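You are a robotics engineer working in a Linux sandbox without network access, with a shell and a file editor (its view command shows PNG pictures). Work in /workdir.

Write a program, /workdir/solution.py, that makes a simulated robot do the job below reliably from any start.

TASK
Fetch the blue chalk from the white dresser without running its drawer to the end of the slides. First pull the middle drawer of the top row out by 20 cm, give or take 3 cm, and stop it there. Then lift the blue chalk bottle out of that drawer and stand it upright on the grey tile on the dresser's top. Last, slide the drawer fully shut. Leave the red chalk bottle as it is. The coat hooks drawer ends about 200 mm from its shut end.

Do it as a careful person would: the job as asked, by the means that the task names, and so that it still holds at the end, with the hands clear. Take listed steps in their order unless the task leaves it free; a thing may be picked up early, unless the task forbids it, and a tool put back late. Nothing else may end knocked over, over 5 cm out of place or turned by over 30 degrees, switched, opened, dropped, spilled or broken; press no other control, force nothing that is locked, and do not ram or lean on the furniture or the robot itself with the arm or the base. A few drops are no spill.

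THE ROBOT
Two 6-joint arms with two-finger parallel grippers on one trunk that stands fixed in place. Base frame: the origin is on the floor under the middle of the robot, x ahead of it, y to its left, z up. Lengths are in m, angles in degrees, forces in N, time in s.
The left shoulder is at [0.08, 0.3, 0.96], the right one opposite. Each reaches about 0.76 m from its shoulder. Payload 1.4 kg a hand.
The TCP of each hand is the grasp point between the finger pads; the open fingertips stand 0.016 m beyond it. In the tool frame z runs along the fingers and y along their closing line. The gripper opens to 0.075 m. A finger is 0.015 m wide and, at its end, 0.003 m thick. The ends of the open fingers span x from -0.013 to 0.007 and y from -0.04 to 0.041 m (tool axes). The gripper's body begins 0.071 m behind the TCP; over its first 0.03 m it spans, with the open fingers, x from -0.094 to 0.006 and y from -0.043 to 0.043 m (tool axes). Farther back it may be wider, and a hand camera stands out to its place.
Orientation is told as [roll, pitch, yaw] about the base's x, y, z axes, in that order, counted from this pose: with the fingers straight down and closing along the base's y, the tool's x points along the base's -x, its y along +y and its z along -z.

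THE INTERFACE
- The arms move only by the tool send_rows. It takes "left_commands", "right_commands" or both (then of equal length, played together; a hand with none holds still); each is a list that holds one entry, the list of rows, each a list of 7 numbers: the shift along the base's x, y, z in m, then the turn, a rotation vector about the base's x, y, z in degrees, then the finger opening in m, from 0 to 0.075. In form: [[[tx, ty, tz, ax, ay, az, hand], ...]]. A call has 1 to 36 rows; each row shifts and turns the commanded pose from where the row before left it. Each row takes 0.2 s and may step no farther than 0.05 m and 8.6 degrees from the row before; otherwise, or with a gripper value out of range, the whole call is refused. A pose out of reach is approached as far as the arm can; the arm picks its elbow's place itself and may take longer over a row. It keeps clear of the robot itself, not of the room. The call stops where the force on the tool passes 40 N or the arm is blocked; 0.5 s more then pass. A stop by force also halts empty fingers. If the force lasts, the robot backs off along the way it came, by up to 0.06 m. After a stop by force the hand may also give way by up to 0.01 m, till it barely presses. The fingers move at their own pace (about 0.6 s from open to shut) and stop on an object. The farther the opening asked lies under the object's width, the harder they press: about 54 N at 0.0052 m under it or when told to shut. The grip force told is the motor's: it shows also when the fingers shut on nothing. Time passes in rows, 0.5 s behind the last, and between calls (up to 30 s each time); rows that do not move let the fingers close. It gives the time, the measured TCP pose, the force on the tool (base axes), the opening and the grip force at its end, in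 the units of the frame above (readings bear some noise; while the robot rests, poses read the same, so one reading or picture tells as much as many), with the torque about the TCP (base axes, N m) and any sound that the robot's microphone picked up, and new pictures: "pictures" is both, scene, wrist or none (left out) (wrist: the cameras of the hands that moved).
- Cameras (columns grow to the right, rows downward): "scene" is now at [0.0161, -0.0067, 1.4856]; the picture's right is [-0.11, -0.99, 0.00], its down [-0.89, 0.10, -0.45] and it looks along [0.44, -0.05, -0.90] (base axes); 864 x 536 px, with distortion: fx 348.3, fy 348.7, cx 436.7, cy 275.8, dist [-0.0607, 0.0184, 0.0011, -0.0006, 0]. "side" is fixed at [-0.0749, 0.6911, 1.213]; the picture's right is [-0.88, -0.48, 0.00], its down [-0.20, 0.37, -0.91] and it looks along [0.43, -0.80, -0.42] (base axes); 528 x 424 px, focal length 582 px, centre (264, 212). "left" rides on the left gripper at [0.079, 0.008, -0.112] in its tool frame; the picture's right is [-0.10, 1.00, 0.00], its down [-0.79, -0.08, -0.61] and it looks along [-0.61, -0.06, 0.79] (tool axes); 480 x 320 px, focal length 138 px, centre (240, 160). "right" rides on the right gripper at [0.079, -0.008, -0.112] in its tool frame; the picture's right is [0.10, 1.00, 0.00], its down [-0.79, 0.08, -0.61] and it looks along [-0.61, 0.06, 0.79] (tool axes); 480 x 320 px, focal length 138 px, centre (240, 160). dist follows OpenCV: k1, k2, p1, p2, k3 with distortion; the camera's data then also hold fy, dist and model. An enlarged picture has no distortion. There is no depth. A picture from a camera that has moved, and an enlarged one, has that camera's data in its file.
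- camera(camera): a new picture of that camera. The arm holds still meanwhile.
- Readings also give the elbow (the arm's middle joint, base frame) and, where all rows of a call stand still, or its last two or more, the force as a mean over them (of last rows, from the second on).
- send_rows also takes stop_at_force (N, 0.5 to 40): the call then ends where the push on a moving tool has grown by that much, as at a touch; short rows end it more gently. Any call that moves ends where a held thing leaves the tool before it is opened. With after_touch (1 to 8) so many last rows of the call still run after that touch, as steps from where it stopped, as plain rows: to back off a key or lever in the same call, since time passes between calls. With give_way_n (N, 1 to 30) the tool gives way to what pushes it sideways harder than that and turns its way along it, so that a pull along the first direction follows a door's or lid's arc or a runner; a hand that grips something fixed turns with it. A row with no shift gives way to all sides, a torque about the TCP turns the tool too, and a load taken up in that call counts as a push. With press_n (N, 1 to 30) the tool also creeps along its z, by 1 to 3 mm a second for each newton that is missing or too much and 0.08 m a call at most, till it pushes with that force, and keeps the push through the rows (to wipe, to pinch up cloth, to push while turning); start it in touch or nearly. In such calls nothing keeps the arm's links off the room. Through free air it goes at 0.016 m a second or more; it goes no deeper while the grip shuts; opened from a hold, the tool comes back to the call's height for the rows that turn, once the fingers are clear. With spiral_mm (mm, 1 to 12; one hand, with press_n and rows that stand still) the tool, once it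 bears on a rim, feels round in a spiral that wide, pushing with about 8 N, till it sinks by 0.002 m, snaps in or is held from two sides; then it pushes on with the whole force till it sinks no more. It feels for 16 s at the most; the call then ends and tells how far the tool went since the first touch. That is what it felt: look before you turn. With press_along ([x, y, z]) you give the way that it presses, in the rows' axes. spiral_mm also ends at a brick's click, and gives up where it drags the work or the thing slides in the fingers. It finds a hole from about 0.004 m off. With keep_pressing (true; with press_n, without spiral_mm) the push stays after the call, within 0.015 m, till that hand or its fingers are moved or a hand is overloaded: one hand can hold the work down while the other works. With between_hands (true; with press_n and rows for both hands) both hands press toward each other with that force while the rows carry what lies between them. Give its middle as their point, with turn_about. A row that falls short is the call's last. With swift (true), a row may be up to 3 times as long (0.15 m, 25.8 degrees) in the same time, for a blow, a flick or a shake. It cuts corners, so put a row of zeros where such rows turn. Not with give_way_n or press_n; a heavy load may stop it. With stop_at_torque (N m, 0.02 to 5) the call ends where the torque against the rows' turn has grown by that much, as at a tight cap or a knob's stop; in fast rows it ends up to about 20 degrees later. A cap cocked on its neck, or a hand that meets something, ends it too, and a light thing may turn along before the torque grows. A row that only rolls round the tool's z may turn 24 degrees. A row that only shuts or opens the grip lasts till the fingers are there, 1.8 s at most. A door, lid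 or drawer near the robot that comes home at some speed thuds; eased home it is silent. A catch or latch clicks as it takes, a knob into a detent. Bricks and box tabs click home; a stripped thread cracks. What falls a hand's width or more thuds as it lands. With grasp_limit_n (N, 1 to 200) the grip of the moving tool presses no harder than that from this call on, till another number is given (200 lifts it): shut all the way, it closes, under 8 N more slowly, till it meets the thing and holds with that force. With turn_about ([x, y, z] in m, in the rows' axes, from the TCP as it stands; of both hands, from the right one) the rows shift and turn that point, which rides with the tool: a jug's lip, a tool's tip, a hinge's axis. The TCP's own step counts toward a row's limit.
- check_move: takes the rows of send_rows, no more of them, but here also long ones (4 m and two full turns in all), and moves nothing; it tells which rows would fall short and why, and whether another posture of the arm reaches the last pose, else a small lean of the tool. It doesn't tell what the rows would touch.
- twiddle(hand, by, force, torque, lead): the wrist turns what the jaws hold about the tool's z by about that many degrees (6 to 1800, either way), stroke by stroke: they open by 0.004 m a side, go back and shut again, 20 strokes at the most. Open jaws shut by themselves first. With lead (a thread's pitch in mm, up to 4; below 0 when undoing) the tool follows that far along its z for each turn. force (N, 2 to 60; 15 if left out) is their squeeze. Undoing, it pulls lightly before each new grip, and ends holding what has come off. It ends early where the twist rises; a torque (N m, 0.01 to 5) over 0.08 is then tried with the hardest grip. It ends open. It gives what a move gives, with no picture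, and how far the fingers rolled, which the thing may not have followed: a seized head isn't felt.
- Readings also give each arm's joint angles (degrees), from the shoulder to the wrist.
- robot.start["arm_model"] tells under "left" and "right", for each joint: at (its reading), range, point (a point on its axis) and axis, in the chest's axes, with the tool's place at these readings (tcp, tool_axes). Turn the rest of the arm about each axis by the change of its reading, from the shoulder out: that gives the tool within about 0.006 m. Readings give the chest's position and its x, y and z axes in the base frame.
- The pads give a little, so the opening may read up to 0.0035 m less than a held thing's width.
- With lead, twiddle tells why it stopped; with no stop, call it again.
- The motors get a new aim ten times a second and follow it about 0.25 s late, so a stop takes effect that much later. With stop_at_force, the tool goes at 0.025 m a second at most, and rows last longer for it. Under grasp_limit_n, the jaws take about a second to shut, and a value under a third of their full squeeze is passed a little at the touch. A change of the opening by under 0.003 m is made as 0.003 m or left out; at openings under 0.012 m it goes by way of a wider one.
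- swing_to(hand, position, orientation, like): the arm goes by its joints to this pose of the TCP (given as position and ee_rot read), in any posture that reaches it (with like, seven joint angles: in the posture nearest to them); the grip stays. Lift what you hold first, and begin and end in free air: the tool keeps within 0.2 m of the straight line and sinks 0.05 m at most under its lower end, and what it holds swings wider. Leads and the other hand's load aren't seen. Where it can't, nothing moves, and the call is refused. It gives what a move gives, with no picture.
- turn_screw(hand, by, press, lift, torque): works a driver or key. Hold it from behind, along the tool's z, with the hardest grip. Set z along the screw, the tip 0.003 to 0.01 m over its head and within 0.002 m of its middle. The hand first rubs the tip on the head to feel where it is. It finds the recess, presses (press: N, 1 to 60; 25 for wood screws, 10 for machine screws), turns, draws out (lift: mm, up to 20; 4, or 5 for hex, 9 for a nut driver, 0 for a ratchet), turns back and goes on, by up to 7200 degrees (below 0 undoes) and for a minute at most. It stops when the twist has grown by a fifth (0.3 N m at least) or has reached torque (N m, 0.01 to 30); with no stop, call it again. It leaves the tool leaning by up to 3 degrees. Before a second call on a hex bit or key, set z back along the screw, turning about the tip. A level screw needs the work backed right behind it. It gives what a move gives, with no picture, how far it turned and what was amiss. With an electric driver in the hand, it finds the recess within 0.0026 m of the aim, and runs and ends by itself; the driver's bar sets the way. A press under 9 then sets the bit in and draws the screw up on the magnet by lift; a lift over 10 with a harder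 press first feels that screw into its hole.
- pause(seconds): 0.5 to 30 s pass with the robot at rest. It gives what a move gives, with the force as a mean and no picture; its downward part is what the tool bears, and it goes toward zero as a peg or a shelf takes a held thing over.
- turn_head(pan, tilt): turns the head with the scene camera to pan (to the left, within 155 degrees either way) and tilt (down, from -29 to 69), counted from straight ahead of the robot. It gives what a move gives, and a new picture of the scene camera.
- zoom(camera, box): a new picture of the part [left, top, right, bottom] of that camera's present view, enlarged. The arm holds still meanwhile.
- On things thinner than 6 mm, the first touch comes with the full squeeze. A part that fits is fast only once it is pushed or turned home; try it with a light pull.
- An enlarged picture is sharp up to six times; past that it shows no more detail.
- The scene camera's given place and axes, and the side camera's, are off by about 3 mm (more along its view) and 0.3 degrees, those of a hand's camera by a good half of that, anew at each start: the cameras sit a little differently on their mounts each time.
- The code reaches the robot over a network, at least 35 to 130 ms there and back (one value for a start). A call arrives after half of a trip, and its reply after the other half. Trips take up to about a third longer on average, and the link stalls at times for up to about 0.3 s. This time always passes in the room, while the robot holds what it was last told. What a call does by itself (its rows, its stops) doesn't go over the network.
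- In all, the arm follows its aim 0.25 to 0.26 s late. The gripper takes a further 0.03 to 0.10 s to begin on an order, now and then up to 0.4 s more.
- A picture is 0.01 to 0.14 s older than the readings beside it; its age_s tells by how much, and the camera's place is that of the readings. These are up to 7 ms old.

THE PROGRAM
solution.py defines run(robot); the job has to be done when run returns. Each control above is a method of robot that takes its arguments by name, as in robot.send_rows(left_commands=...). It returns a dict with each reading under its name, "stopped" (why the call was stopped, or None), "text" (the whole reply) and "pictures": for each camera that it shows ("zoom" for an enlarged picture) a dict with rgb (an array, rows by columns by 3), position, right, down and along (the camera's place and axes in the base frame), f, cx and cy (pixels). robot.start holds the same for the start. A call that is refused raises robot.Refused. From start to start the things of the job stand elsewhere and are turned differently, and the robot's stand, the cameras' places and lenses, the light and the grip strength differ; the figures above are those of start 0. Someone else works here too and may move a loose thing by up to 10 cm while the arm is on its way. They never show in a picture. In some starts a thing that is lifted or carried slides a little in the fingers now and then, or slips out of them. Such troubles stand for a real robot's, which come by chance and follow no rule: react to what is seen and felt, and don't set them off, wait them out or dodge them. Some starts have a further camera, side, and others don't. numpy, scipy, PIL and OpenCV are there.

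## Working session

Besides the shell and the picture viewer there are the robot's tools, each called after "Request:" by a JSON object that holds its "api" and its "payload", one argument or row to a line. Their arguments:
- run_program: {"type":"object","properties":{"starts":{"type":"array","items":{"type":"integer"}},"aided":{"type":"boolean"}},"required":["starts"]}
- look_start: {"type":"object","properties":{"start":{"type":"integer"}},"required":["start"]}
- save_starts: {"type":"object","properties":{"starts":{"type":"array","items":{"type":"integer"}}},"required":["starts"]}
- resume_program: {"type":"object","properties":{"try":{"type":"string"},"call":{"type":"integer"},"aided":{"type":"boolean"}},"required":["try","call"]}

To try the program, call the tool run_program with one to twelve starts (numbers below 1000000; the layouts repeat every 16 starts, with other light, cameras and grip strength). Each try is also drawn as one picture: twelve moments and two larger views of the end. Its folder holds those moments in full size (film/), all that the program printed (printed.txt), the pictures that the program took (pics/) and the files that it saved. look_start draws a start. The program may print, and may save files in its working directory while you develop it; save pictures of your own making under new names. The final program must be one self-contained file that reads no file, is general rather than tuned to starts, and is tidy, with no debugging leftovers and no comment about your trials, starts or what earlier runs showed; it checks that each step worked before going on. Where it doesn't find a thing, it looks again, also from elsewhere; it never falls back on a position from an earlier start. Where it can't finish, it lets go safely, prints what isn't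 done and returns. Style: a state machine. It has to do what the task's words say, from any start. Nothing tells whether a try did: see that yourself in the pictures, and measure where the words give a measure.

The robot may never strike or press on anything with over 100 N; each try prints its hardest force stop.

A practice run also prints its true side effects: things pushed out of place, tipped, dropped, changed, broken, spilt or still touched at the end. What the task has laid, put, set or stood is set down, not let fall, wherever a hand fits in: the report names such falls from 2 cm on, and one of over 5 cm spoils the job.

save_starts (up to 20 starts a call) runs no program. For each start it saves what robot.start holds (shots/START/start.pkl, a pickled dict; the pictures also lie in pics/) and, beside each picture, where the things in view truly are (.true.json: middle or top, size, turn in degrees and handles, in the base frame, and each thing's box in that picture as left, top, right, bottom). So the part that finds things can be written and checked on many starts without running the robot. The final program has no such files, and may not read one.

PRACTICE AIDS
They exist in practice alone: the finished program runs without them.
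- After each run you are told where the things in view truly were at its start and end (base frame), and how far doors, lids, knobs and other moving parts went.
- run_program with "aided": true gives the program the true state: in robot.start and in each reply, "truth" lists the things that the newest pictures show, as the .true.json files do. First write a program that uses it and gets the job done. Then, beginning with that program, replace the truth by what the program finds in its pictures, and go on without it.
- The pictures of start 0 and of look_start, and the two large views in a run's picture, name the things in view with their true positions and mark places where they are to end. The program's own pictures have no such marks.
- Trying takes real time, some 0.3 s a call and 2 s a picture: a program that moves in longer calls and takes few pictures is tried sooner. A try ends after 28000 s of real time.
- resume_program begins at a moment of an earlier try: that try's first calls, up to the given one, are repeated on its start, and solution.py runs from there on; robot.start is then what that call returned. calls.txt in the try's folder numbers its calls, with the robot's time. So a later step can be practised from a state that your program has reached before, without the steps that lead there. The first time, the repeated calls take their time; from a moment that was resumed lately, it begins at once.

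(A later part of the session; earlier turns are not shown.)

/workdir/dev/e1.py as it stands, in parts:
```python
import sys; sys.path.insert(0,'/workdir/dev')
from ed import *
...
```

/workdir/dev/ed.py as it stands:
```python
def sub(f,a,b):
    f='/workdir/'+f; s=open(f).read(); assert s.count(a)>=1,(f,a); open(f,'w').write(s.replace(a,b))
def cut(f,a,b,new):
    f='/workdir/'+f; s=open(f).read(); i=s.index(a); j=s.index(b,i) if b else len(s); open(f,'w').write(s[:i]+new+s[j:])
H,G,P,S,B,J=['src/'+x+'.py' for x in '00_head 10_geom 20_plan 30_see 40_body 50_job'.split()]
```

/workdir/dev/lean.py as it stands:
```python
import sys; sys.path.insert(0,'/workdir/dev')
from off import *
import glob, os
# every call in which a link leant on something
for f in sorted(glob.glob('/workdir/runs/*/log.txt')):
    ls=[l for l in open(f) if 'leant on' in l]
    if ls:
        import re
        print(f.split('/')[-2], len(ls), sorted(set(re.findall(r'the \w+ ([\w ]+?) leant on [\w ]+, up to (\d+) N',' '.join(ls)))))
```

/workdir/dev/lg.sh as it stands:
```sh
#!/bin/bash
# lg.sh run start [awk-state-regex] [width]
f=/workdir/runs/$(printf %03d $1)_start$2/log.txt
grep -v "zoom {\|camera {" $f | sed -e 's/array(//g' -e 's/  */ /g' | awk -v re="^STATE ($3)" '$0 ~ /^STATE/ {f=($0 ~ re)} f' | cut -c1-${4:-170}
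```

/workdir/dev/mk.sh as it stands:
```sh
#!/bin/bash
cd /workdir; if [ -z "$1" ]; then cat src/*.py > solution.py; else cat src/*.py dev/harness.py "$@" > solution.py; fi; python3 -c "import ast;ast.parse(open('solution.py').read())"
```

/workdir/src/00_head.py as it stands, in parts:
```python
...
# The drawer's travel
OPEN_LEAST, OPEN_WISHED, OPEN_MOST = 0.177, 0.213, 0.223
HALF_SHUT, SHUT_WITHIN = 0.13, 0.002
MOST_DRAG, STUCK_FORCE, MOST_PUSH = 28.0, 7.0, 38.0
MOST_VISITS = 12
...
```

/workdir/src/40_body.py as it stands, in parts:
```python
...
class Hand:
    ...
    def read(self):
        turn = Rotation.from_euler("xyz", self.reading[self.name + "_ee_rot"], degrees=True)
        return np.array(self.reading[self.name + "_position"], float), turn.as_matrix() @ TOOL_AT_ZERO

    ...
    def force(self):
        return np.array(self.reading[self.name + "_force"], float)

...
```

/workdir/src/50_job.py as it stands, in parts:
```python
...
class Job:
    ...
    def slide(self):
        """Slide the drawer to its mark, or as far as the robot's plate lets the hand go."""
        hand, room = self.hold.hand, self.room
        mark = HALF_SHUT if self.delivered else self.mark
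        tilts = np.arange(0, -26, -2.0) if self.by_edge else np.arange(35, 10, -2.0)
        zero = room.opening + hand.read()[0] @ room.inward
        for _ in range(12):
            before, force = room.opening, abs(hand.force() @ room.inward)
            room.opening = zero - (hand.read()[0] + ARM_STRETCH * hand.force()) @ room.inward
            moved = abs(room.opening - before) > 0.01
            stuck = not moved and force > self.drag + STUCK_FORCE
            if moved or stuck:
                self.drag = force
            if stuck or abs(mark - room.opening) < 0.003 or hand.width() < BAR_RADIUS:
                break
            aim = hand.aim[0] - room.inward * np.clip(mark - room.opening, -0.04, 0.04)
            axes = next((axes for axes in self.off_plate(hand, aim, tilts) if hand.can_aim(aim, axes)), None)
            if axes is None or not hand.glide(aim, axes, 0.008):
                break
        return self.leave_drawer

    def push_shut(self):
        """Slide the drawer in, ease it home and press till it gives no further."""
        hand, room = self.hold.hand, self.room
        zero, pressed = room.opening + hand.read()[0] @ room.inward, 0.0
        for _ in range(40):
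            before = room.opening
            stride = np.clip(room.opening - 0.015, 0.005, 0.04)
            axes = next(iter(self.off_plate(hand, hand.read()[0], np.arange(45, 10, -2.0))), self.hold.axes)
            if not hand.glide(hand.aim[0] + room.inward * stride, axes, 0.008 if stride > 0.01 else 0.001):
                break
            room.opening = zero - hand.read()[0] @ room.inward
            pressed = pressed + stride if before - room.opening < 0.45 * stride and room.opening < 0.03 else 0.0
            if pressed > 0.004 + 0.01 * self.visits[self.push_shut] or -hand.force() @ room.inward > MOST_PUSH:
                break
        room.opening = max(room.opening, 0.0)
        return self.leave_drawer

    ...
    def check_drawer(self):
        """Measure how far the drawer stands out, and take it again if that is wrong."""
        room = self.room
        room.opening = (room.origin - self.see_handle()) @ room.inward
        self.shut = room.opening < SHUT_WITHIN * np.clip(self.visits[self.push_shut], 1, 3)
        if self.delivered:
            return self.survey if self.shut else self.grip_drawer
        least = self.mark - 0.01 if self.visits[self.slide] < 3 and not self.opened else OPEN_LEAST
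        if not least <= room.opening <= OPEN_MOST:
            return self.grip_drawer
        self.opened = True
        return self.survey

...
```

```bash
cd /workdir && dev/lg.sh 24 104 'slide|leave_drawer|check_drawer' 260 | head -22; dev/lg.sh 24 105 'slide' 260 | tail -6;  dev/lg.sh 21 42 'grip_drawer|slide' 200 | grep -v "SEE\|ERR" | head -50
```

```text
STATE slide cpu1
 [21] t28.2 r n8 d[-40. 0. 0.] a[1. 0. 0.] g0.000 -> [0.5031, 0.007, 0.6997] [-38.7, -1.7, 92.8] lag [-27. -6. -5.] F [12.8, 4.9, -1.0] w 0.0096 54.0 
 [23] t30.6 r n8 d[-40. 0. 0.] a[ 0. -0. -0.] g0.000 -> [0.465, 0.0077, 0.6996] [-38.6, -1.7, 92.8] lag [-29. -6. -5.] F [15.8, 5.4, -3.4] w 0.0096 53.9 
 [25] t33.0 r n8 d[-40. 0. 0.] a[-0. 0. 0.] g0.000 -> [0.4242, 0.0078, 0.6994] [-38.2, -1.6, 92.7] lag [-28. -6. -5.] F [12.6, 3.3, -0.9] w 0.0096 53.7 
 [27] t35.3 r n8 d[-40. 0. 0.] a[0. 0. 0.] g0.000 -> [0.3827, 0.0078, 0.6993] [-37.9, -1.5, 92.6] lag [-26. -6. -5.] F [13.0, 1.9, -0.5] w 0.0096 54.3 
 [29] t37.7 r n8 d[-40. 0. 0.] a[ 0. -0. -0.] g0.000 -> [0.3433, 0.0077, 0.6994] [-37.8, -1.2, 92.4] lag [-27. -6. -5.] F [11.8, 1.8, -0.6] w 0.0096 54.4 
 [31] t40.0 r n8 d[-40. 0. 0.] a[ 0. 10. 0.] g0.000 -> [0.3099, 0.0069, 0.6998] [-31.0, -0.9, 92.0] lag [-33. -5. -6.] F [11.4, 3.3, -2.4] w 0.0096 53.9 
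 [33] t41.7 r n4 d[-12. 0. 0.] a[ 0. 4. -0.] g0.000 -> [0.3017, 0.0066, 0.7002] [-28.2, -0.6, 91.8] lag [-37. -4. -6.] F [9.1, -0.2, -1.0] w 0.0096 54.0 
 END slide opening 0.2106 bottle None held None hold H right [ 0.512 -0.003 0.701] az90 t0 way29 None err [([ 6.6, 1.5, -4.7]), [0.2, 0.8, 1.3]))]
STATE leave_drawer cpu1
 [34] t43.7 r n7 d[37. 4. 6.] a[-0. -5. 0.] g0.000 -> [0.3053, 0.006, 0.7007] [-26.6, -0.3, 91.4] lag [-4. 1. -0.] F [-1.0, -3.9, 0.2] w 0.0096 53.8 
 [35] t44.7 r n1 d[0. 0. 0.] a[0. 0. 0.] g0.030 -> [0.3037, 0.0061, 0.7003] [-26.0, -0.4, 91.1] lag [-2. 0. -0.] F [1.4, 1.4, -1.5] w 0.0305 0.0 
 [36] t46.1 r n4 d[-3. 0. 8.] a[-0. 0. 0.] g0.030 -> [0.3006, 0.0048, 0.7046] [-25.7, -0.1, 90.9] lag [-2. 2. 4.] F [2.5, 4.1, -2.0] w 0.0305 0.0 
 [37] t47.8 r n5 d[-4. 1. 15.] a[ 0. -0. 0.] g0.030 -> [0.2959, 0.0064, 0.7201] [-25.6, -0.1, 90.9] lag [-1. 2. 4.] F [1.3, 1.9, -3.5] w 0.0305 0.0 
 [38] t49.4 r n5 d[-6. -0. 17.] a[ 0. -0. 0.] g0.030 -> [0.29, 0.0072, 0.7366] [-25.8, -0.9, 91.2] lag [-1. 1. 4.] F [2.0, 2.1, -2.1] w 0.0305 0.1 
 [39] t51.0 r n5 d[-7. -1. 20.] a[-0. -0. -0.] g0.030 -> [0.2827, 0.0055, 0.7565] [-25.8, -0.7, 91.4] lag [-1. 1. 5.] F [1.5, 2.4, -2.5] w 0.0305 0.0 
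 [40] t53.5 r n8 d[ -2. -104. 71.] a[ 0. -0. -28.] g0.030 -> [0.2786, -0.0934, 0.8291] [-26.0, -0.8, 64.1] lag [ 2. -3. 3.] F [1.5, 3.1, -1.3] w 0.0305 0.0 
 [41] t56.2 r n10 d[ 30. -189. 65.] a[ 30. -1. -47.] g0.030 -> [0.308, -0.2857, 0.8923] [-3.6, -18.9, 10.9] lag [2. 0. 4.] F [2.3, 1.7, 0.6] w 0.0305 0.1 
 [42] t58.6 r n9 d[ -60. -175. 64.] a[ 6. 8. -49.] g0.030 -> [0.2493, -0.4597, 0.9587] [0.4, -11.8, -38.4] lag [ 0. -1. 2.] F [-1.1, 2.2, -2.6] w 0.0305 0.2 
 END leave_drawer opening 0.2106 bottle None held None hold None None err []
STATE check_drawer cpu2
 SEE match_handle ([ 0.305 , -0.0021, 0.703 ]), [0., 0., 0.]))
 [27] t34.0 r n8 d[-40. -0. 0.] a[0. 0. 0.] g0.000 -> [0.3917, 0.0065, 0.6975] [-38.6, -1.5, 93.3] lag [-37. -5. -5.] F [15.8, 3.3, -2.5] w 0.0093 52.8 
 [29] t36.3 r n8 d[-40. -0. 0.] a[0. 0. 0.] g0.000 -> [0.3511, 0.0061, 0.6975] [-38.6, -0.9, 92.9] lag [-36. -4. -5.] F [16.1, 2.0, -2.8] w 0.0093 53.7 
 [31] t38.5 r n8 d[-40. -0. 0.] a[-0. 10. -0.] g0.000 -> [0.3197, 0.0058, 0.697] [-32.0, -0.9, 92.7] lag [-45. -4. -5.] F [15.8, 2.3, -4.9] w 0.009 52.9 
 [33] t40.4 r n6 d[-21. -0. 0.] a[-0. 8. -0.] g0.000 -> [0.3051, 0.0057, 0.6971] [-26.4, -1.2, 92.6] lag [-51. -4. -5.] F [14.1, 0.7, -3.6] w 0.0093 52.8 
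 [35] t41.6 r n3 d[-6. -0. 0.] a[-0. 2. 0.] g0.000 -> [0.3017, 0.0056, 0.6971] [-24.9, -1.2, 92.6] lag [-53. -4. -5.] F [14.9, -0.1, -2.5] w 0.0093 53.0 
 END slide opening 0.2105 bottle None held None hold H right [ 0.515 -0.002 0.701] az90 t0 way29 None err [([ 4.2, -0.3, -4.3]), [0.2, 0.6, 1.2]))]
STATE grip_drawer cpu1
 [8] t12.8 l n1 d[0. 0. 0.] a[0. 0. 0.] g0.030 -> [0.0795, 0.5391, 0.9603] [-0.1, -10.1, 85.3] lag [1. 0. 0.] F [1.2, 0.1, 0.4] w 0.0305 0.0 
 [9] t15.6 l n10 d[151. -56. -78.] a[ 21. 4. -52.] g0.030 -> [0.2307, 0.4836, 0.8866] [12.8, -22.6, 29.0] lag [ 1. -0. -4.] F [-0.4, 0.8, 1.1] w 0.0305 0.2 
 [10] t18.2 l n10 d[ 122. -106. -93.] a[ 20. 25. -50.] g0.030 -> [0.3504, 0.3781, 0.7915] [34.9, 0.7, -26.9] lag [ 4. -1. -1.] F [-2.1, 0.4, 0.3] w 0.0305 0.1 
 [11] t19.4 l n3 d[14. -8. -6.] a[-0. -1. -4.] g0.030 -> [0.3652, 0.3703, 0.785] [34.9, 0.0, -30.7] lag [ 3. -2. -1.] F [-3.2, 1.1, 2.5] w 0.0305 0.2 
 [13] t20.9 l n4 d[ 6. -5. -3.] a[-1. -1. -0.] g0.030 -> [0.3705, 0.3657, 0.7825] [34.7, -0.8, -31.5] lag [ 4. -3. -2.] F [-3.4, 1.6, 1.3] w 0.0305 0.1 
 [14] t22.3 l n4 d[ 40. -27. -32.] a[ -0. -0. -14.] g0.030 -> [0.4095, 0.339, 0.7511] [34.4, -1.8, -44.7] lag [ 5. -2. -3.] F [-3.1, 0.8, 1.5] w 0.0305 0.0 
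 [16] t23.9 l n4 d[ 11. 11. -25.] a[ 1. 0. -0.] g0.030 -> [0.422, 0.3483, 0.7245] [35.3, -1.0, -45.1] lag [ 3. -0. -1.] F [-1.9, 0.3, 2.7] w 0.0305 0.0 
 [18] t25.2 l n3 d[-1. 4. 2.] a[0. 0. 1.] g0.030 -> [0.4234, 0.3495, 0.7252] [35.4, -1.1, -45.0] lag [1. 2. 0.] F [-1.0, -0.8, 1.1] w 0.0305 0.2 
 [19] t26.4 l n3 d[-2. 2. 1.] a[0. 0. 1.] g0.030 -> [0.4215, 0.3513, 0.7254] [34.9, -0.3, -44.5] lag [1. 3. 1.] F [0.0, 0.3, -0.2] w 0.0305 0.1 
 [20] t28.1 l n6 d[ 10. 11. -25.] a[ 0. -1. 0.] g0.030 -> [0.4298, 0.3637, 0.7045] [35.5, -0.1, -43.9] lag [ 3. 1. -3.] F [-2.3, -1.1, 1.9] w 0.0305 0.0 
 [21] t29.3 l n3 d[ 2. -2. -4.] a[-0. -0. -0.] g0.030 -> [0.4333, 0.3617, 0.7005] [35.9, -0.9, -44.4] lag [ 1. 2. -3.] F [-2.4, 0.0, 4.5] w 0.0305 0.0 
 [22] t30.3 l n1 d[0. 0. 0.] a[0. 0. 0.] g0.000 -> [0.4335, 0.3629, 0.7001] [35.8, -0.9, -44.5] lag [ 1. 0. -2.] F [-0.6, -1.1, 1.7] w 0.0098 52.0 
 END grip_drawer opening 0.0 bottle None held None hold H left [0.425 0.366 0.701] az-45 t-0 way29 None err [([ 7.2, -0.8, -1.8]), [0.3, 0.2, 0.8]))]
STATE slide cpu1
 [24] t32.6 l n8 d[-28. -28. 0.] a[-0. -0. 1.] g0.000 -> [0.4223, 0.3481, 0.7006] [38.3, -1.1, -44.8] lag [-16. -13. -3.] F [9.5, 10.3, -3.3] w 0.0098 52.2 
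 [26] t34.9 l n8 d[-28. -28. 0.] a[-0. -0. 0.] g0.000 -> [0.3941, 0.32, 0.7004] [38.8, -0.7, -44.6] lag [-16. -13. -3.] F [11.3, 9.3, -5.3] w 0.0098 52.0 
 [28] t37.2 l n8 d[-28. -28. 0.] a[-0. -0. 0.] g0.000 -> [0.3642, 0.2912, 0.7] [39.0, -0.6, -44.6] lag [-15. -13. -2.] F [9.1, 8.3, -1.1] w 0.0098 52.3 
 [30] t39.4 l n8 d[-28. -28. 0.] a[-0. -0. 0.] g0.000 -> [0.3343, 0.2621, 0.7002] [39.1, -0.2, -44.4] lag [-13. -12. -3.] F [9.9, 8.4, -2.0] w 0.0098 51.9 
 [32] t41.7 l n8 d[-28. -28. 0.] a[-4. 4. 0.] g0.000 -> [0.3093, 0.2382, 0.7007] [35.3, 0.0, -44.4] lag [-16. -17. -3.] F [10.1, 6.9, -2.4] w 0.0098 51.9 
 END slide opening 0.1712 bottle None held None hold H left [0.425 0.366 0.701] az-45 t-0 way29 None err [([ 7.2, -0.8, -1.8]), [0.3, 0.2, 0.8]))]
STATE grip_drawer cpu2
 [45] t60.6 l n1 d[0. 0. 0.] a[0. 0. 0.] g0.069 -> [0.0805, 0.5474, 0.9595] [-0.1, -10.0, 86.1] lag [ 0. -0. 0.] F [0.3, -1.2, -0.1] w 0.0689 0.0 
 [46] t63.4 l n10 d[124. -95. -42.] a[ -5. 3. -59.] g0.069 -> [0.2029, 0.452, 0.9193] [0.7, -4.1, 28.2] lag [ 2. 0. -2.] F [0.6, 1.8, 2.1] w 0.0689 0.1 
 [47] t66.0 l n10 d[ 105. -141. -51.] a[ -0. 4. -58.] g0.069 -> [0.3049, 0.3145, 0.8678] [0.2, -0.1, -30.3] lag [ 4. -3. -1.] F [-4.0, 0.8, -0.2] w 0.0689 0.1 
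 [49] t67.5 l n4 d[ 7. -9. 1.] a[-1. -0. 1.] g0.069 -> [0.3122, 0.3062, 0.8683] [0.1, -0.7, -30.1] lag [ 3. -4. -0.] F [-3.1, 0.1, -0.6] w 0.0689 0.1 
 [50] t69.1 l n5 d[ 24. -38. -21.] a[ -1. -0. -14.] g0.069 -> [0.3366, 0.2666, 0.8476] [-0.7, -1.2, -43.5] lag [ 3. -2. -1.] F [0.4, 0.7, 0.0] w 0.0689 0.1 
 [52] t71.0 l n6 d[ 1. 2. -29.] a[ 1. -0. -1.] g0.069 -> [0.3394, 0.2672, 0.8207] [0.0, -1.7, -44.2] lag [ 1. -0. -2.] F [-0.9, 1.1, 2.9] w 0.0689 0.0 
 [54] t72.3 l n3 d[-2. 2. -2.] a[1. 1. 0.] g0.069 -> [0.3374, 0.2695, 0.8183] [0.1, -0.6, -44.1] lag [ 2. -1. -2.] F [-1.8, 0.5, 1.1] w 0.0689 0.0 
 [55] t74.1 l n6 d[ 0. -0. -29.] a[-0. 0. 0.] g0.069 -> [0.339, 0.27, 0.7915] [0.0, -0.5, -43.9] lag [ 0. -1. -4.] F [-1.2, -0.8, 0.8] w 0.0689 0.1 
 [56] t75.3 l n3 d[-1. -1. -3.] a[-0. -0. 0.] g0.069 -> [0.3381, 0.2692, 0.7888] [0.0, -0.5, -44.1] lag [-0. -1. -4.] F [0.3, 0.3, 1.6] w 0.0689 0.0 
 [57] t76.5 l n1 d[0. 0. 0.] a[0. 0. 0.] g0.000 -> [0.341, 0.2711, 0.7889] [0.8, -0.7, -44.2] lag [-3. -3. -4.] F [-0.8, 1.2, 2.0] w 0.0182 52.0 
 END grip_drawer opening 0.1712 bottle None held None hold H left [0.334 0.275 0.787] az-45 t-0 way0 None err [([6.4, 1.6, 1.9]), [-0.1, 0.7, 1.1]))]
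STATE slide cpu2
 [59] t78.8 l n8 d[-28. -28. 0.] a[ 0. -1. 0.] g0.000 -> [0.3246, 0.2539, 0.7885] [3.0, -1.4, -44.4] lag [-15. -15. -4.] F [11.7, 9.9, 0.4] w 0.0192 52.0 
 [61] t80.7 l n6 d[-17. -17. 0.] a[-0. -0. -0.] g0.000 -> [0.3141, 0.2435, 0.7884] [4.2, -1.4, -44.2] lag [-22. -21. -4.] F [12.4, 13.2, 2.3] w 0.0199 51.7 
 [63] t82.1 l n4 d[-7. -7. 0.] a[ 0. -0. 0.] g0.000 -> [0.3133, 0.2431, 0.7877] [6.7, -1.2, -44.3] lag [-28. -28. -3.] F [14.4, 16.8, -0.2] w 0.0216 52.3 
 [65] t83.6 l n4 d[-8. -8. 0.] a[-0. 0. 0.] g0.000 -> [0.3128, 0.2426, 0.7878] [9.2, -0.9, -44.4] lag [-36. -36. -3.] F [17.3, 18.8, 1.1] w 0.023 52.0 
 END slide opening 0.2011 bottle None held None hold H left [0.334 0.275 0.787] az-45 t-0 way0 None err [([6.4, 1.6, 1.9]), [-0.1, 0.7, 1.1]))]
STATE grip_drawer cpu9
 [137] t191.5 l n10 d[ 71. -75. -27.] a[ -4. 5. -55.] g0.069 -> [0.1545, 0.4705, 0.9336] [0.3, -5.1, 31.1] lag [ 2. -0. 2.] F [-0.8, 2.0, 0.2] w 0.0686 0.0 
 [138] t193.9 l n9 d[ 100. -126. -45.] a[ 1. 4. -49.] g0.069 -> [0.2535, 0.3462, 0.8897] [1.0, -1.9, -17.9] lag [ 3. -2. 0.] F [-0.1, 0.6, 0.8] w 0.0686 0.0 
 [139] t195.4 l n5 d[ 30. -53. -19.] a[ -0. 2. -14.] g0.069 -> [0.2802, 0.2929, 0.8698] [0.1, 0.5, -32.1] lag [ 6. -1. 1.] F [-3.6, 0.7, -0.1] w 0.0686 0.1 
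 [141] t196.8 l n3 d[ 6. -5. 0.] a[-1. -1. 1.] g0.069 -> [0.2871, 0.2897, 0.87] [-0.1, -0.9, -31.7] lag [ 5. -3. 1.] F [-3.1, 0.6, -1.8] w 0.0686 0.1 
 [142] t198.4 l n5 d[ 23. -46. -24.] a[ -0. -0. -12.] g0.069 -> [0.311, 0.2434, 0.8474] [-0.8, -1.3, -42.8] lag [ 4. -2. 0.] F [-3.1, 2.2, -0.1] w 0.0686 0.0 
 [144] t200.6 l n7 d[ 0. 1. -29.] a[ 1. -0. -1.] g0.069 -> [0.3151, 0.2414, 0.8194] [0.0, -1.9, -44.7] lag [ 1. 0. -1.] F [-0.4, 0.5, 1.6] w 0.0686 0.1 
 [146] t201.9 l n3 d[-3. 3. -0.] a[1. 1. 1.] g0.069 -> [0.3105, 0.2439, 0.8189] [-0.1, -0.8, -44.3] lag [ 2. 1. -1.] F [-0.8, 0.9, 1.2] w 0.0686 0.1 
 [147] t203.7 l n6 d[ 1. 0. -30.] a[-0. 0. 0.] g0.069 -> [0.3137, 0.2429, 0.7909] [-0.1, -0.8, -44.1] lag [ 0. 2. -2.] F [-2.0, 0.5, 2.6] w 0.0686 0.0 
 [148] t204.9 l n1 d[0. 0. 0.] a[0. 0. 0.] g0.000 -> [0.3162, 0.2457, 0.7898] [0.7, -0.7, -44.1] lag [-2. -1. -1.] F [-0.8, 1.6, 0.9] w 0.0182 52.1 
 END grip_drawer opening 0.2072 bottle B[0.649 0.5379 0.849 ][ 0. -0. 1.] held None hold H left [0.309 0.249 0.787] az-45 t-0 way0 T[0.644 0.5332 0.849 ] err [([5.7, 1.4, 2.1]), [-0.1, 0.8, 0.9]))]
```

```bash
cd /workdir && cat > dev/e2.py <<'EOF'
import sys; sys.path.insert(0,'/workdir/dev')
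from ed import *
sub(H,'0.177, 0.213, 0.223','0.177, 0.216, 0.224')
sub(H,'MOST_DRAG, STUCK_FORCE, MOST_PUSH = 28.0, 7.0, 38.0','MOST_DRAG, STUCK_FORCE, FIRM_PUSH = 28.0, 7.0, 26.0')
sub(J,'abs(mark - room.opening) < 0.003','abs(mark - room.opening) < 0.002')
sub(J,'least = self.mark - 0.01 if','least = self.mark - 0.013 if')
sub(J,'''        zero, pressed = room.opening + hand.read()[0] @ room.inward, 0.0
''','''        zero, pressed, tries = room.opening + hand.read()[0] @ room.inward, 0.0, self.visits[self.push_shut]
''')
sub(J,'''            if pressed > 0.004 + 0.01 * self.visits[self.push_shut] or -hand.force() @ room.inward > MOST_PUSH:
''','''            firm = np.linalg.norm(hand.force()) > FIRM_PUSH + 4 * tries
            if pressed > (0.009 if firm else 0.004 + 0.01 * tries):
''')
EOF
python3 dev/e2.py && grep -n "MOST_PUSH" src/*.py; dev/mk.sh dev/none.py
```

```text
(no output)
```

Request:
{"api": "run_program", "payload": {
  "starts": [104,105,107,122,119,118]
}}

```text
start 104: the program ran to its end; ended at 207 s after 141 calls; force stops 0; side effects: none; picture: runs/025_start104/film.png
truly, at the start (base frame, m): coat hooks drawer middle [0.697, 0.0, 0.645], slid to 0.0 (shut 0.0, open 0.32); floor tile middle [0.63, 0.049, 0.844], turned -98.0 degrees; chalk bottle middle [0.653, -0.22, 0.92], turned -90.0 degrees; paint tin middle [0.661, 0.421, 0.901], turned -92.0 degrees; wall tile middle [0.646, -0.478, 0.85], turned -89.0 degrees; wall tile middle [0.646, -0.48, 0.864], turned -91.0 degrees; wall tile middle [0.646, -0.481, 0.857], turned -91.0 degrees; wall tile middle [0.646, -0.479, 0.843], turned -90.0 degrees; wood filler tub middle [0.66, 0.562, 0.882], turned -88.0 degrees; wall tile middle [0.736, -0.479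, 0.857], turned -94.0 degrees; wall tile middle [0.735, -0.481, 0.864], turned -89.0 degrees; wall tile middle [0.736, -0.478, 0.85], turned -87.0 degrees; wall tile middle [0.736, -0.482, 0.843], turned -94.0 degrees; paint tin middle [0.784, 0.42, 0.901], turned -86.0 degrees; bulbs drawer middle [0.697, -0.436, 0.645], slid to 0.0 (shut 0.0, open 0.32); rosettes drawer middle [0.697, 0.436, 0.645], slid to 0.0 (shut 0.0, open 0.32)
truly, at the end (base frame, m): coat hooks drawer middle [0.697, 0.0, 0.645], slid to -0.0 (shut 0.0, open 0.32); chalk bottle middle [0.622, 0.048, 0.929], turned -146.0 degrees; floor tile middle [0.63, 0.049, 0.844], turned -98.0 degrees; wall tile middle [0.646, -0.48, 0.864], turned -91.0 degrees; wall tile middle [0.646, -0.481, 0.857], turned -91.0 degrees; wall tile middle [0.646, -0.478, 0.85], turned -89.0 degrees; wall tile middle [0.646, -0.479, 0.843], turned -90.0 degrees; paint tin middle [0.661, 0.421, 0.901], turned -92.0 degrees; wood filler tub middle [0.66, 0.562, 0.882], turned -88.0 degrees
truly, parts that move: coat hooks drawer slides from 0 (shut) to 320 (open) mm: 0 at the start, 0 to 212.3 on the way, -0 at the end; bulbs drawer slides from 0 (shut) to 320 (open) mm: 0 at the start, 0 to 0 on the way, 0 at the end; rosettes drawer slides from 0 (shut) to 320 (open) mm: 0 at the start, 0 to 0 on the way, 0 at the end; spare drawer slides from 0 (shut) to 320 (open) mm: 0 at the start, 0 to 0 on the way, 0 at the end
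Done: the blue chalk stands on the tile and the drawer is shut.

start 105: the program ran to its end; ended at 216 s after 148 calls; force stops 0; side effects: none; picture: runs/025_start105/film.png
truly, at the start (base frame, m): coat hooks drawer middle [0.697, 0.0, 0.645], slid to 0.0 (shut 0.0, open 0.32); floor tile middle [0.766, 0.02, 0.844], turned 176.0 degrees; paint tin middle [0.661, 0.421, 0.901], turned -92.0 degrees; wall tile middle [0.646, -0.478, 0.85], turned -89.0 degrees; wall tile middle [0.646, -0.48, 0.864], turned -91.0 degrees; wall tile middle [0.646, -0.481, 0.857], turned -91.0 degrees; wall tile middle [0.646, -0.479, 0.843], turned -90.0 degrees; chalk bottle middle [0.72, -0.173, 0.92], turned -90.0 degrees; wood filler tub middle [0.66, 0.562, 0.882], turned -88.0 degrees; wall tile middle [0.736, -0.479, 0.857], turned -94.0 degrees; wall tile middle [0.735, -0.481, 0.864], turned -89.0 degrees; wall tile middle [0.736, -0.478, 0.85], turned -87.0 degrees; wall tile middle [0.736, -0.482, 0.843], turned -94.0 degrees; bulbs drawer middle [0.697, -0.436, 0.645], slid to 0.0 (shut 0.0, open 0.32); paint tin middle [0.784, 0.42, 0.901], turned -86.0 degrees; rosettes drawer middle [0.697, 0.436, 0.645], slid to 0.0 (shut 0.0, open 0.32)
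truly, at the end (base frame, m): coat hooks drawer middle [0.697, 0.0, 0.645], slid to -0.0 (shut 0.0, open 0.32); chalk bottle middle [0.752, 0.028, 0.929], turned 98.0 degrees; floor tile middle [0.766, 0.02, 0.844], turned 176.0 degrees; wall tile middle [0.646, -0.48, 0.864], turned -91.0 degrees; wall tile middle [0.646, -0.481, 0.857], turned -91.0 degrees; wall tile middle [0.646, -0.478, 0.85], turned -89.0 degrees; wall tile middle [0.646, -0.479, 0.843], turned -90.0 degrees; paint tin middle [0.661, 0.421, 0.901], turned -92.0 degrees; wood filler tub middle [0.66, 0.562, 0.882], turned -88.0 degrees
truly, parts that move: coat hooks drawer slides from 0 (shut) to 320 (open) mm: 0 at the start, 0 to 211.9 on the way, -0 at the end; bulbs drawer slides from 0 (shut) to 320 (open) mm: 0 at the start, 0 to 0 on the way, 0 at the end; rosettes drawer slides from 0 (shut) to 320 (open) mm: 0 at the start, 0 to 0 on the way, 0 at the end; spare drawer slides from 0 (shut) to 320 (open) mm: 0 at the start, 0 to 0 on the way, 0 at the end
Done: the blue chalk stands on the tile and the drawer is shut.

start 107: the program ran to its end; ended at 204 s after 146 calls; force stops 0; side effects: none; picture: runs/025_start107/film.png
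truly, at the start (base frame, m): coat hooks drawer middle [0.747, -0.05, 0.645], slid to 0.0 (shut 0.0, open 0.32); floor tile middle [0.661, 0.132, 0.844], turned 114.0 degrees; paint tin middle [0.711, 0.371, 0.901], turned -92.0 degrees; wall tile middle [0.696, -0.528, 0.85], turned -89.0 degrees; wall tile middle [0.696, -0.53, 0.864], turned -91.0 degrees; wood filler tub middle [0.71, 0.512, 0.882], turned -88.0 degrees; wall tile middle [0.696, -0.529, 0.843], turned -90.0 degrees; wall tile middle [0.696, -0.531, 0.857], turned -91.0 degrees; rosettes drawer middle [0.747, 0.386, 0.645], slid to 0.0 (shut 0.0, open 0.32); chalk bottle middle [0.77, -0.08, 0.92], turned -90.0 degrees; paint tin middle [0.834, 0.37, 0.901], turned -86.0 degrees
truly, at the end (base frame, m): coat hooks drawer middle [0.747, -0.05, 0.645], slid to -0.0 (shut 0.0, open 0.32); chalk bottle middle [0.66, 0.131, 0.929], turned -9.0 degrees; floor tile middle [0.661, 0.132, 0.844], turned 114.0 degrees
truly, parts that move: coat hooks drawer slides from 0 (shut) to 320 (open) mm: 0 at the start, 0 to 218.2 on the way, -0 at the end; rosettes drawer slides from 0 (shut) to 320 (open) mm: 0 at the start, 0 to 0 on the way, 0 at the end; spare drawer slides from 0 (shut) to 320 (open) mm: 0 at the start, 0 to 0 on the way, 0 at the end
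Done: the blue chalk stands on the tile and the drawer is shut.

start 122: the program ran to its end; ended at 335 s after 235 calls; force stops 0; side effects: none; picture: runs/025_start122/film.png
truly, at the start (base frame, m): coat hooks drawer middle [0.563, 0.493, 0.645], slid to 0.0 (shut 0.0, open 0.32); floor tile middle [0.654, 0.531, 0.844], turned 146.0 degrees; paint tin middle [0.241, 0.765, 0.901], turned -47.0 degrees; wood filler tub middle [0.14, 0.864, 0.882], turned -43.0 degrees; paint tin middle [0.328, 0.851, 0.901], turned -41.0 degrees; rosettes drawer middle [0.255, 0.801, 0.645], slid to 0.0 (shut 0.0, open 0.32); wood filler tub middle [0.225, 0.948, 0.882], turned -41.0 degrees
truly, at the end (base frame, m): coat hooks drawer middle [0.563, 0.493, 0.645], slid to -0.0 (shut 0.0, open 0.32); chalk bottle middle [0.661, 0.534, 0.929], turned -135.0 degrees; floor tile middle [0.654, 0.531, 0.844], turned 146.0 degrees; paint tin middle [0.241, 0.765, 0.901], turned -47.0 degrees; wood filler tub middle [0.14, 0.864, 0.882], turned -43.0 degrees; paint tin middle [0.328, 0.851, 0.901], turned -41.0 degrees; wood filler tub middle [0.225, 0.948, 0.882], turned -41.0 degrees; rosettes drawer middle [0.255, 0.801, 0.645], slid to 0.0 (shut 0.0, open 0.32)
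truly, parts that move: coat hooks drawer slides from 0 (shut) to 320 (open) mm: 0 at the start, 0 to 206.7 on the way, -0 at the end; rosettes drawer slides from 0 (shut) to 320 (open) mm: 0 at the start, 0 to 0 on the way, 0 at the end; spare drawer slides from 0 (shut) to 320 (open) mm: 0 at the start, 0 to 0 on the way, 0 at the end; bulbs drawer slides from 0 (shut) to 320 (open) mm: 0 at the start, 0 to 0 on the way, 0 at the end
grasp: the left arm was stopped: it can go no farther
recover: the left arm was stopped: it can go no farther
Done: the blue chalk stands on the tile and the drawer is shut.

start 119: the program ran to its end; ended at 188 s after 135 calls; force stops 0; side effects: none; picture: runs/025_start119/film.png
truly, at the start (base frame, m): coat hooks drawer middle [0.747, -0.05, 0.645], slid to 0.0 (shut 0.0, open 0.32); floor tile middle [0.683, 0.035, 0.844], turned 24.0 degrees; paint tin middle [0.711, 0.371, 0.901], turned -92.0 degrees; wall tile middle [0.696, -0.528, 0.85], turned -89.0 degrees; wall tile middle [0.696, -0.53, 0.864], turned -91.0 degrees; wood filler tub middle [0.71, 0.512, 0.882], turned -88.0 degrees; wall tile middle [0.696, -0.529, 0.843], turned -90.0 degrees; wall tile middle [0.696, -0.531, 0.857], turned -91.0 degrees; chalk bottle middle [0.77, -0.23, 0.92], turned -90.0 degrees; rosettes drawer middle [0.747, 0.386, 0.645], slid to 0.0 (shut 0.0, open 0.32); paint tin middle [0.834, 0.37, 0.901], turned -86.0 degrees; wall tile middle [0.786, -0.529, 0.857], turned -94.0 degrees; wall tile middle [0.785, -0.531, 0.864], turned -89.0 degrees
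truly, at the end (base frame, m): coat hooks drawer middle [0.747, -0.05, 0.645], slid to -0.0 (shut 0.0, open 0.32); chalk bottle middle [0.687, 0.035, 0.929], turned 6.0 degrees; floor tile middle [0.683, 0.035, 0.844], turned 24.0 degrees
truly, parts that move: coat hooks drawer slides from 0 (shut) to 320 (open) mm: 0 at the start, 0 to 215.5 on the way, -0 at the end; rosettes drawer slides from 0 (shut) to 320 (open) mm: 0 at the start, 0 to 0 on the way, 0 at the end; spare drawer slides from 0 (shut) to 320 (open) mm: 0 at the start, 0 to 0 on the way, 0 at the end
Done: the blue chalk stands on the tile and the drawer is shut.

start 118: the program ran to its end; ended at 284 s after 199 calls; force stops 0; side effects: none; picture: runs/025_start118/film.png
truly, at the start (base frame, m): coat hooks drawer middle [0.647, -0.05, 0.645], slid to 0.0 (shut 0.0, open 0.32); floor tile middle [0.74, 0.024, 0.844], turned -155.0 degrees; paint tin middle [0.611, 0.371, 0.901], turned -92.0 degrees; wood filler tub middle [0.61, 0.512, 0.882], turned -88.0 degrees; wall tile middle [0.596, -0.528, 0.85], turned -89.0 degrees; wall tile middle [0.596, -0.53, 0.864], turned -91.0 degrees; wall tile middle [0.596, -0.529, 0.843], turned -90.0 degrees; wall tile middle [0.596, -0.531, 0.857], turned -91.0 degrees; paint tin middle [0.734, 0.37, 0.901], turned -86.0 degrees; rosettes drawer middle [0.647, 0.386, 0.645], slid to 0.0 (shut 0.0, open 0.32); wall tile middle [0.686, -0.529, 0.857], turned -94.0 degrees; wall tile middle [0.685, -0.531, 0.864], turned -89.0 degrees; wall tile middle [0.686, -0.528, 0.85], turned -87.0 degrees; wall tile middle [0.686, -0.532, 0.843], turned -94.0 degrees; bulbs drawer middle [0.647, -0.486, 0.645], slid to 0.0 (shut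 0.0, open 0.32); wood filler tub middle [0.729, 0.512, 0.882], turned -86.0 degrees
truly, at the end (base frame, m): coat hooks drawer middle [0.647, -0.05, 0.645], slid to -0.0 (shut 0.0, open 0.32); chalk bottle middle [0.747, 0.021, 0.929], turned -29.0 degrees; floor tile middle [0.74, 0.024, 0.844], turned -155.0 degrees; wall tile middle [0.596, -0.53, 0.864], turned -91.0 degrees; wall tile middle [0.596, -0.531, 0.857], turned -91.0 degrees; wall tile middle [0.596, -0.528, 0.85], turned -89.0 degrees; wall tile middle [0.596, -0.529, 0.843], turned -90.0 degrees; wood filler tub middle [0.61, 0.512, 0.882], turned -88.0 degrees; paint tin middle [0.611, 0.371, 0.901], turned -92.0 degrees
truly, parts that move: coat hooks drawer slides from 0 (shut) to 320 (open) mm: 0 at the start, 0 to 216.9 on the way, -0 at the end; rosettes drawer slides from 0 (shut) to 320 (open) mm: 0 at the start, 0 to 0 on the way, 0 at the end; bulbs drawer slides from 0 (shut) to 320 (open) mm: 0 at the start, 0 to 0 on the way, 0 at the end; spare drawer slides from 0 (shut) to 320 (open) mm: 0 at the start, 0 to 0 on the way, 0 at the end
set_down: the left arm was stopped: it can go no farther
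Done: the blue chalk stands on the tile and the drawer is shut.
```

```bash
cd /workdir && python3 dev/lean.py | grep ^025; python3 dev/lift.py 25; for s in 122 118; do f=runs/025_start$s/log.txt; n=$(grep -n TROUBLE $f | head -1 | cut -d: -f1); echo == $s; sed -n "$((n-16)),$((n+8))p" $f | grep -v "zoom {\|camera {" | sed -e 's/array(//g' -e 's/  */ /g' | cut -c1-300; done; grep "END grasp" runs/025_start122/log.txt | cut -c1-260
```

```text
== 122
 SEE match_bottle (B[0.5124 0.3469 0.593 ][-0. 0. 1.], None)
 [85] t116.5 l n7 d[ 33. -20. -3.] a[ 3. -1. -3.] g0.069 -> [0.4366, 0.3672, 0.7871] [1.5, -78.5, 78.1] lag [10. -3. 0.] F [-4.2, 2.6, 1.1] w 0.0685 0.1 
 [86] t118.5 l n7 d[ 32. -16. -3.] a[ 3. -1. -4.] g0.069 -> [0.4654, 0.3508, 0.7815] [11.0, -81.7, 64.2] lag [13. -2. 3.] F [-6.1, 1.8, 2.1] w 0.0683 0.2 
 SEE match_bottle (B[0.5124 0.3469 0.593 ][-0. 0. 1.], None)
 [88] t120.4 l n6 d[ 27. -10. -9.] a[ 1. -2. -0.] g0.069 -> [0.4907, 0.339, 0.7707] [2.9, -83.7, 71.3] lag [14. -1. 5.] F [-7.7, 2.8, 1.9] w 0.0682 0.0 
 [89] t122.0 l n5 d[15. -3. -5.] a[ 1. -1. 1.] g0.069 -> [0.5027, 0.332, 0.7639] [6.3, -84.5, 68.3] lag [17. 3. 6.] F [-9.9, 2.8, 3.4] w 0.068 0.1 
 [90] t123.2 l n3 d[ 5. 2. -1.] a[ 0. -1. 0.] g0.069 -> [0.505, 0.3308, 0.7623] [4.6, -84.9, 70.4] lag [20. 7. 7.] F [-12.4, 1.8, 2.6] w 0.0678 0.0 
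 SEE match_bottle (B[0.5124 0.3469 0.593 ][-0. 0. 1.], B[0.5068 0.3387 0.5966][-0.006 0.007 1. ])
 ERR [([ 2.9, -4.4, 8.7]), [ 1. , -0.3, 0.5]))]
 [92] t124.8 l n4 d[-7. -5. 3.] a[-1. -1. 1.] g0.069 -> [0.5047, 0.3298, 0.7618] [-7.1, -84.4, 82.5] lag [13. 3. 11.] F [-4.3, -0.1, -1.5] w 0.0685 0.0 ['left hand out of reach, approached as far as the arm can: row 4 (row 4: joint 5, 6 at its end (1 is at the shoulder); short by 0.004 m and 1.0 deg
 [93] t126.0 l n3 d[-2. -2. 5.] a[0. 0. 1.] g0.069 -> [0.5051, 0.3296, 0.7617] [-12.8, -84.2, 88.3] lag [10. 0. 16.] F [0.8, -3.5, -5.9] w 0.0686 0.0 
 [94] t126.8 l n3 d[-4. -2. 4.] a[0. 1. 0.] g0.069 -> [0.5051, 0.3296, 0.7618] [-12.9, -84.2, 88.3] lag [ 7. -2. 20.] F [1.0, -3.0, -5.6] w 0.0686 0.0 ['left hand out of reach, approached as far as the arm can: row 1 (row 1: joint 6 at its end (1 is at the shoulder); short by 0.003 m and 1.0 degrees
 [95] t128.2 l n4 d[ -9. 0. -17.] a[-1. 3. -2.] g0.069 -> [0.5043, 0.3346, 0.7564] [-13.5, -83.4, 87.1] lag [ 1. -5. 5.] F [3.3, -2.9, -2.6] w 0.0686 0.0 
TROUBLE grasp the left arm was stopped: it can go no farther
STATE recover cpu6
 [96] t129.0 l n1 d[0. 0. 0.] a[0. 0. 0.] g0.069 -> [0.5043, 0.3346, 0.7564] [-13.4, -83.4, 87.0] lag [ 1. -5. 5.] F [2.9, -2.9, -2.9] w 0.0686 0.6 
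 [97] t130.6 l n5 d[-5. -6. 13.] a[1. 1. 2.] g0.069 -> [0.4962, 0.3324, 0.7649] [5.9, -83.4, 70.4] lag [ 4. -9. 10.] F [0.5, -0.2, -2.0] w 0.0686 0.1 
 [98] t131.7 l n5 d[-10. 2. 12.] a[-0. -1. -1.] g0.069 -> [0.4957, 0.3322, 0.7665] [3.1, -83.5, 73.0] lag [-6. -7. 20.] F [0.9, -1.7, -2.9] w 0.0686 0.1 ['left hand out of reach, approached as far as the arm can: row 2 (row 2: joint 6 at its end (1 is at the shoulder); short by 0.006 m and 1.0 degre
 [99] t133.1 l n4 d[ -4. 11. -14.] a[-2. 2. -1.] g0.069 -> [0.4971, 0.338, 0.7583] [7.3, -82.3, 66.7] lag [-1. -6. 8.] F [1.2, -3.2, -2.6] w 0.0686 0.0 
TROUBLE recover the left arm was stopped: it can go no farther
STATE recover cpu6
 [100] t136.4 l n6 d[-10. -6. 16.] a[-1. -3. 0.] g0.069 -> [0.4851, 0.3374, 0.772] [-9.6, -81.1, 84.1] lag [ 0. -11. 10.] F [2.3, -2.8, -4.0] w 0.0686 0.1 
== 118
 [98] t138.7 l n9 d[ 55. 32. 170.] a[-2. -0. 27.] g0.000 -> [0.4403, -0.0286, 0.9604] [0.2, -75.9, -67.1] lag [ 9. -7. 30.] F [2.4, -1.2, -6.8] w 0.05 33.5 
 [99] t141.1 l n9 d[170. 31. 45.] a[-2. -1. 25.] g0.000 -> [0.6114, -0.0005, 1.0098] [6.6, -78.4, -47.9] lag [ 7. -4. 25.] F [-1.5, -0.2, -2.2] w 0.05 34.0 
 [100] t143.1 l n7 d[133. 25. -6.] a[-1. -0. 19.] g0.000 -> [0.7461, 0.0213, 1.0022] [10.0, -78.7, -32.3] lag [ 6. -1. 27.] F [-18.9, 7.5, -4.3] w 0.05 33.2 
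 END carry opening 0.2188 bottle None held B[ 0.1114 -0.0014 0.0172][-0.985 0.003 -0.171] hold H left [0.742 0.022 0.962] az-22 t80 way87 T[0.7397 0.0219 0.849 ] err [([ 2.3, -3.2, -2.1]), [ 0.5, -1.2, -1.9]))]
STATE line_up cpu6
 SEE match_bottle (B[ 0.1114 -0.0014 0.0172][-0.985 0.003 -0.171], B[ 0.1091 -0.0004 0.0236][-0.976 0.003 -0.218])
 SEE survey_top T[0.7397 0.0219 0.849 ]
 SEE match_bottle (B[0.7399 0.019 0.8886][0.003 0.002 1. ], B[0.7437 0.0164 0.8899][0.003 0.002 1. ])
 ERR [([ 0.2, -4.1, 2.1]), [ 0.5, -1.2, -1.9]))]
 END line_up opening 0.2188 bottle None held B[ 0.1103 -0.0014 0.017 ][-0.985 0.003 -0.171] hold H left [0.742 0.022 0.961] az-22 t80 way87 T[0.7397 0.0219 0.849 ] err [([ 0.2, -4.1, 2.1]), [ 0.5, -1.2, -1.9]))]
STATE set_down cpu7
 [104] t145.4 l n3 d[-4. 5. -1.] a[ 0. -0. 0.] g0.000 -> [0.7431, 0.0284, 0.9699] [8.6, -75.9, -30.0] lag [ 5. -3. 58.] F [12.2, -4.9, -3.2] w 0.05 33.6 
 [105] t147.3 l n6 d[ 1. 2. -31.] a[1. 3. 1.] g0.000 -> [0.7429, 0.0287, 0.9668] [8.3, -76.1, -29.7] lag [ 6. -1. 30.] F [12.3, -4.5, -0.4] w 0.05 33.6 
TROUBLE set_down the left arm was stopped: it can go no farther
STATE recover cpu7
 END recover opening 0.2188 bottle None held B[ 0.1103 -0.0014 0.017 ][-0.985 0.003 -0.171] hold H left [0.742 0.022 0.961] az-22 t80 way87 T[0.7397 0.0219 0.849 ] err [([ 0.2, -4.1, 2.1]), [ 0.5, -1.2, -1.9]))]
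STATE carry cpu7
 [106] t148.9 l n4 d[ 0. 0. 12.] a[ 0. 0. -0.] g0.000 -> [0.7433, 0.03, 0.9783] [8.1, -75.8, -29.4] lag [ 6. -2. 30.] F [-17.8, 7.4, -3.0] w 0.05 33.4 
 [107] t150.6 l n4 d[-2. -3. 23.] a[-1. -3. -1.] g0.000 -> [0.7437, 0.0287, 1.0075] [10.6, -79.3, -31.8] lag [ 4. -4. 24.] F [-17.8, 6.8, -4.2] w 0.05 33.6 
 END carry opening 0.2188 bottle None held B[ 0.1103 -0.0014 0.017 ][-0.985 0.003 -0.171] hold H left [0.742 0.022 0.961] az-22 t80 way87 T[0.7397 0.0219 0.849 ] err [([ 0.2, -4.1, 2.1]), [ 0.5, -1.2, -1.9]))]
STATE line_up cpu7
  END grasp opening 0.2082 bottle None held B[ 0.0575 -0.0006  0.0419][-0.816  0.    -0.578] hold H left [0.512 0.347 0.665] az-0 t55 way75 T[0.6582 0.5371 0.849 ] err [(array([-2.6, 10. ,  7.6]), array([-1.9,  0.5,  0.3]))]
```

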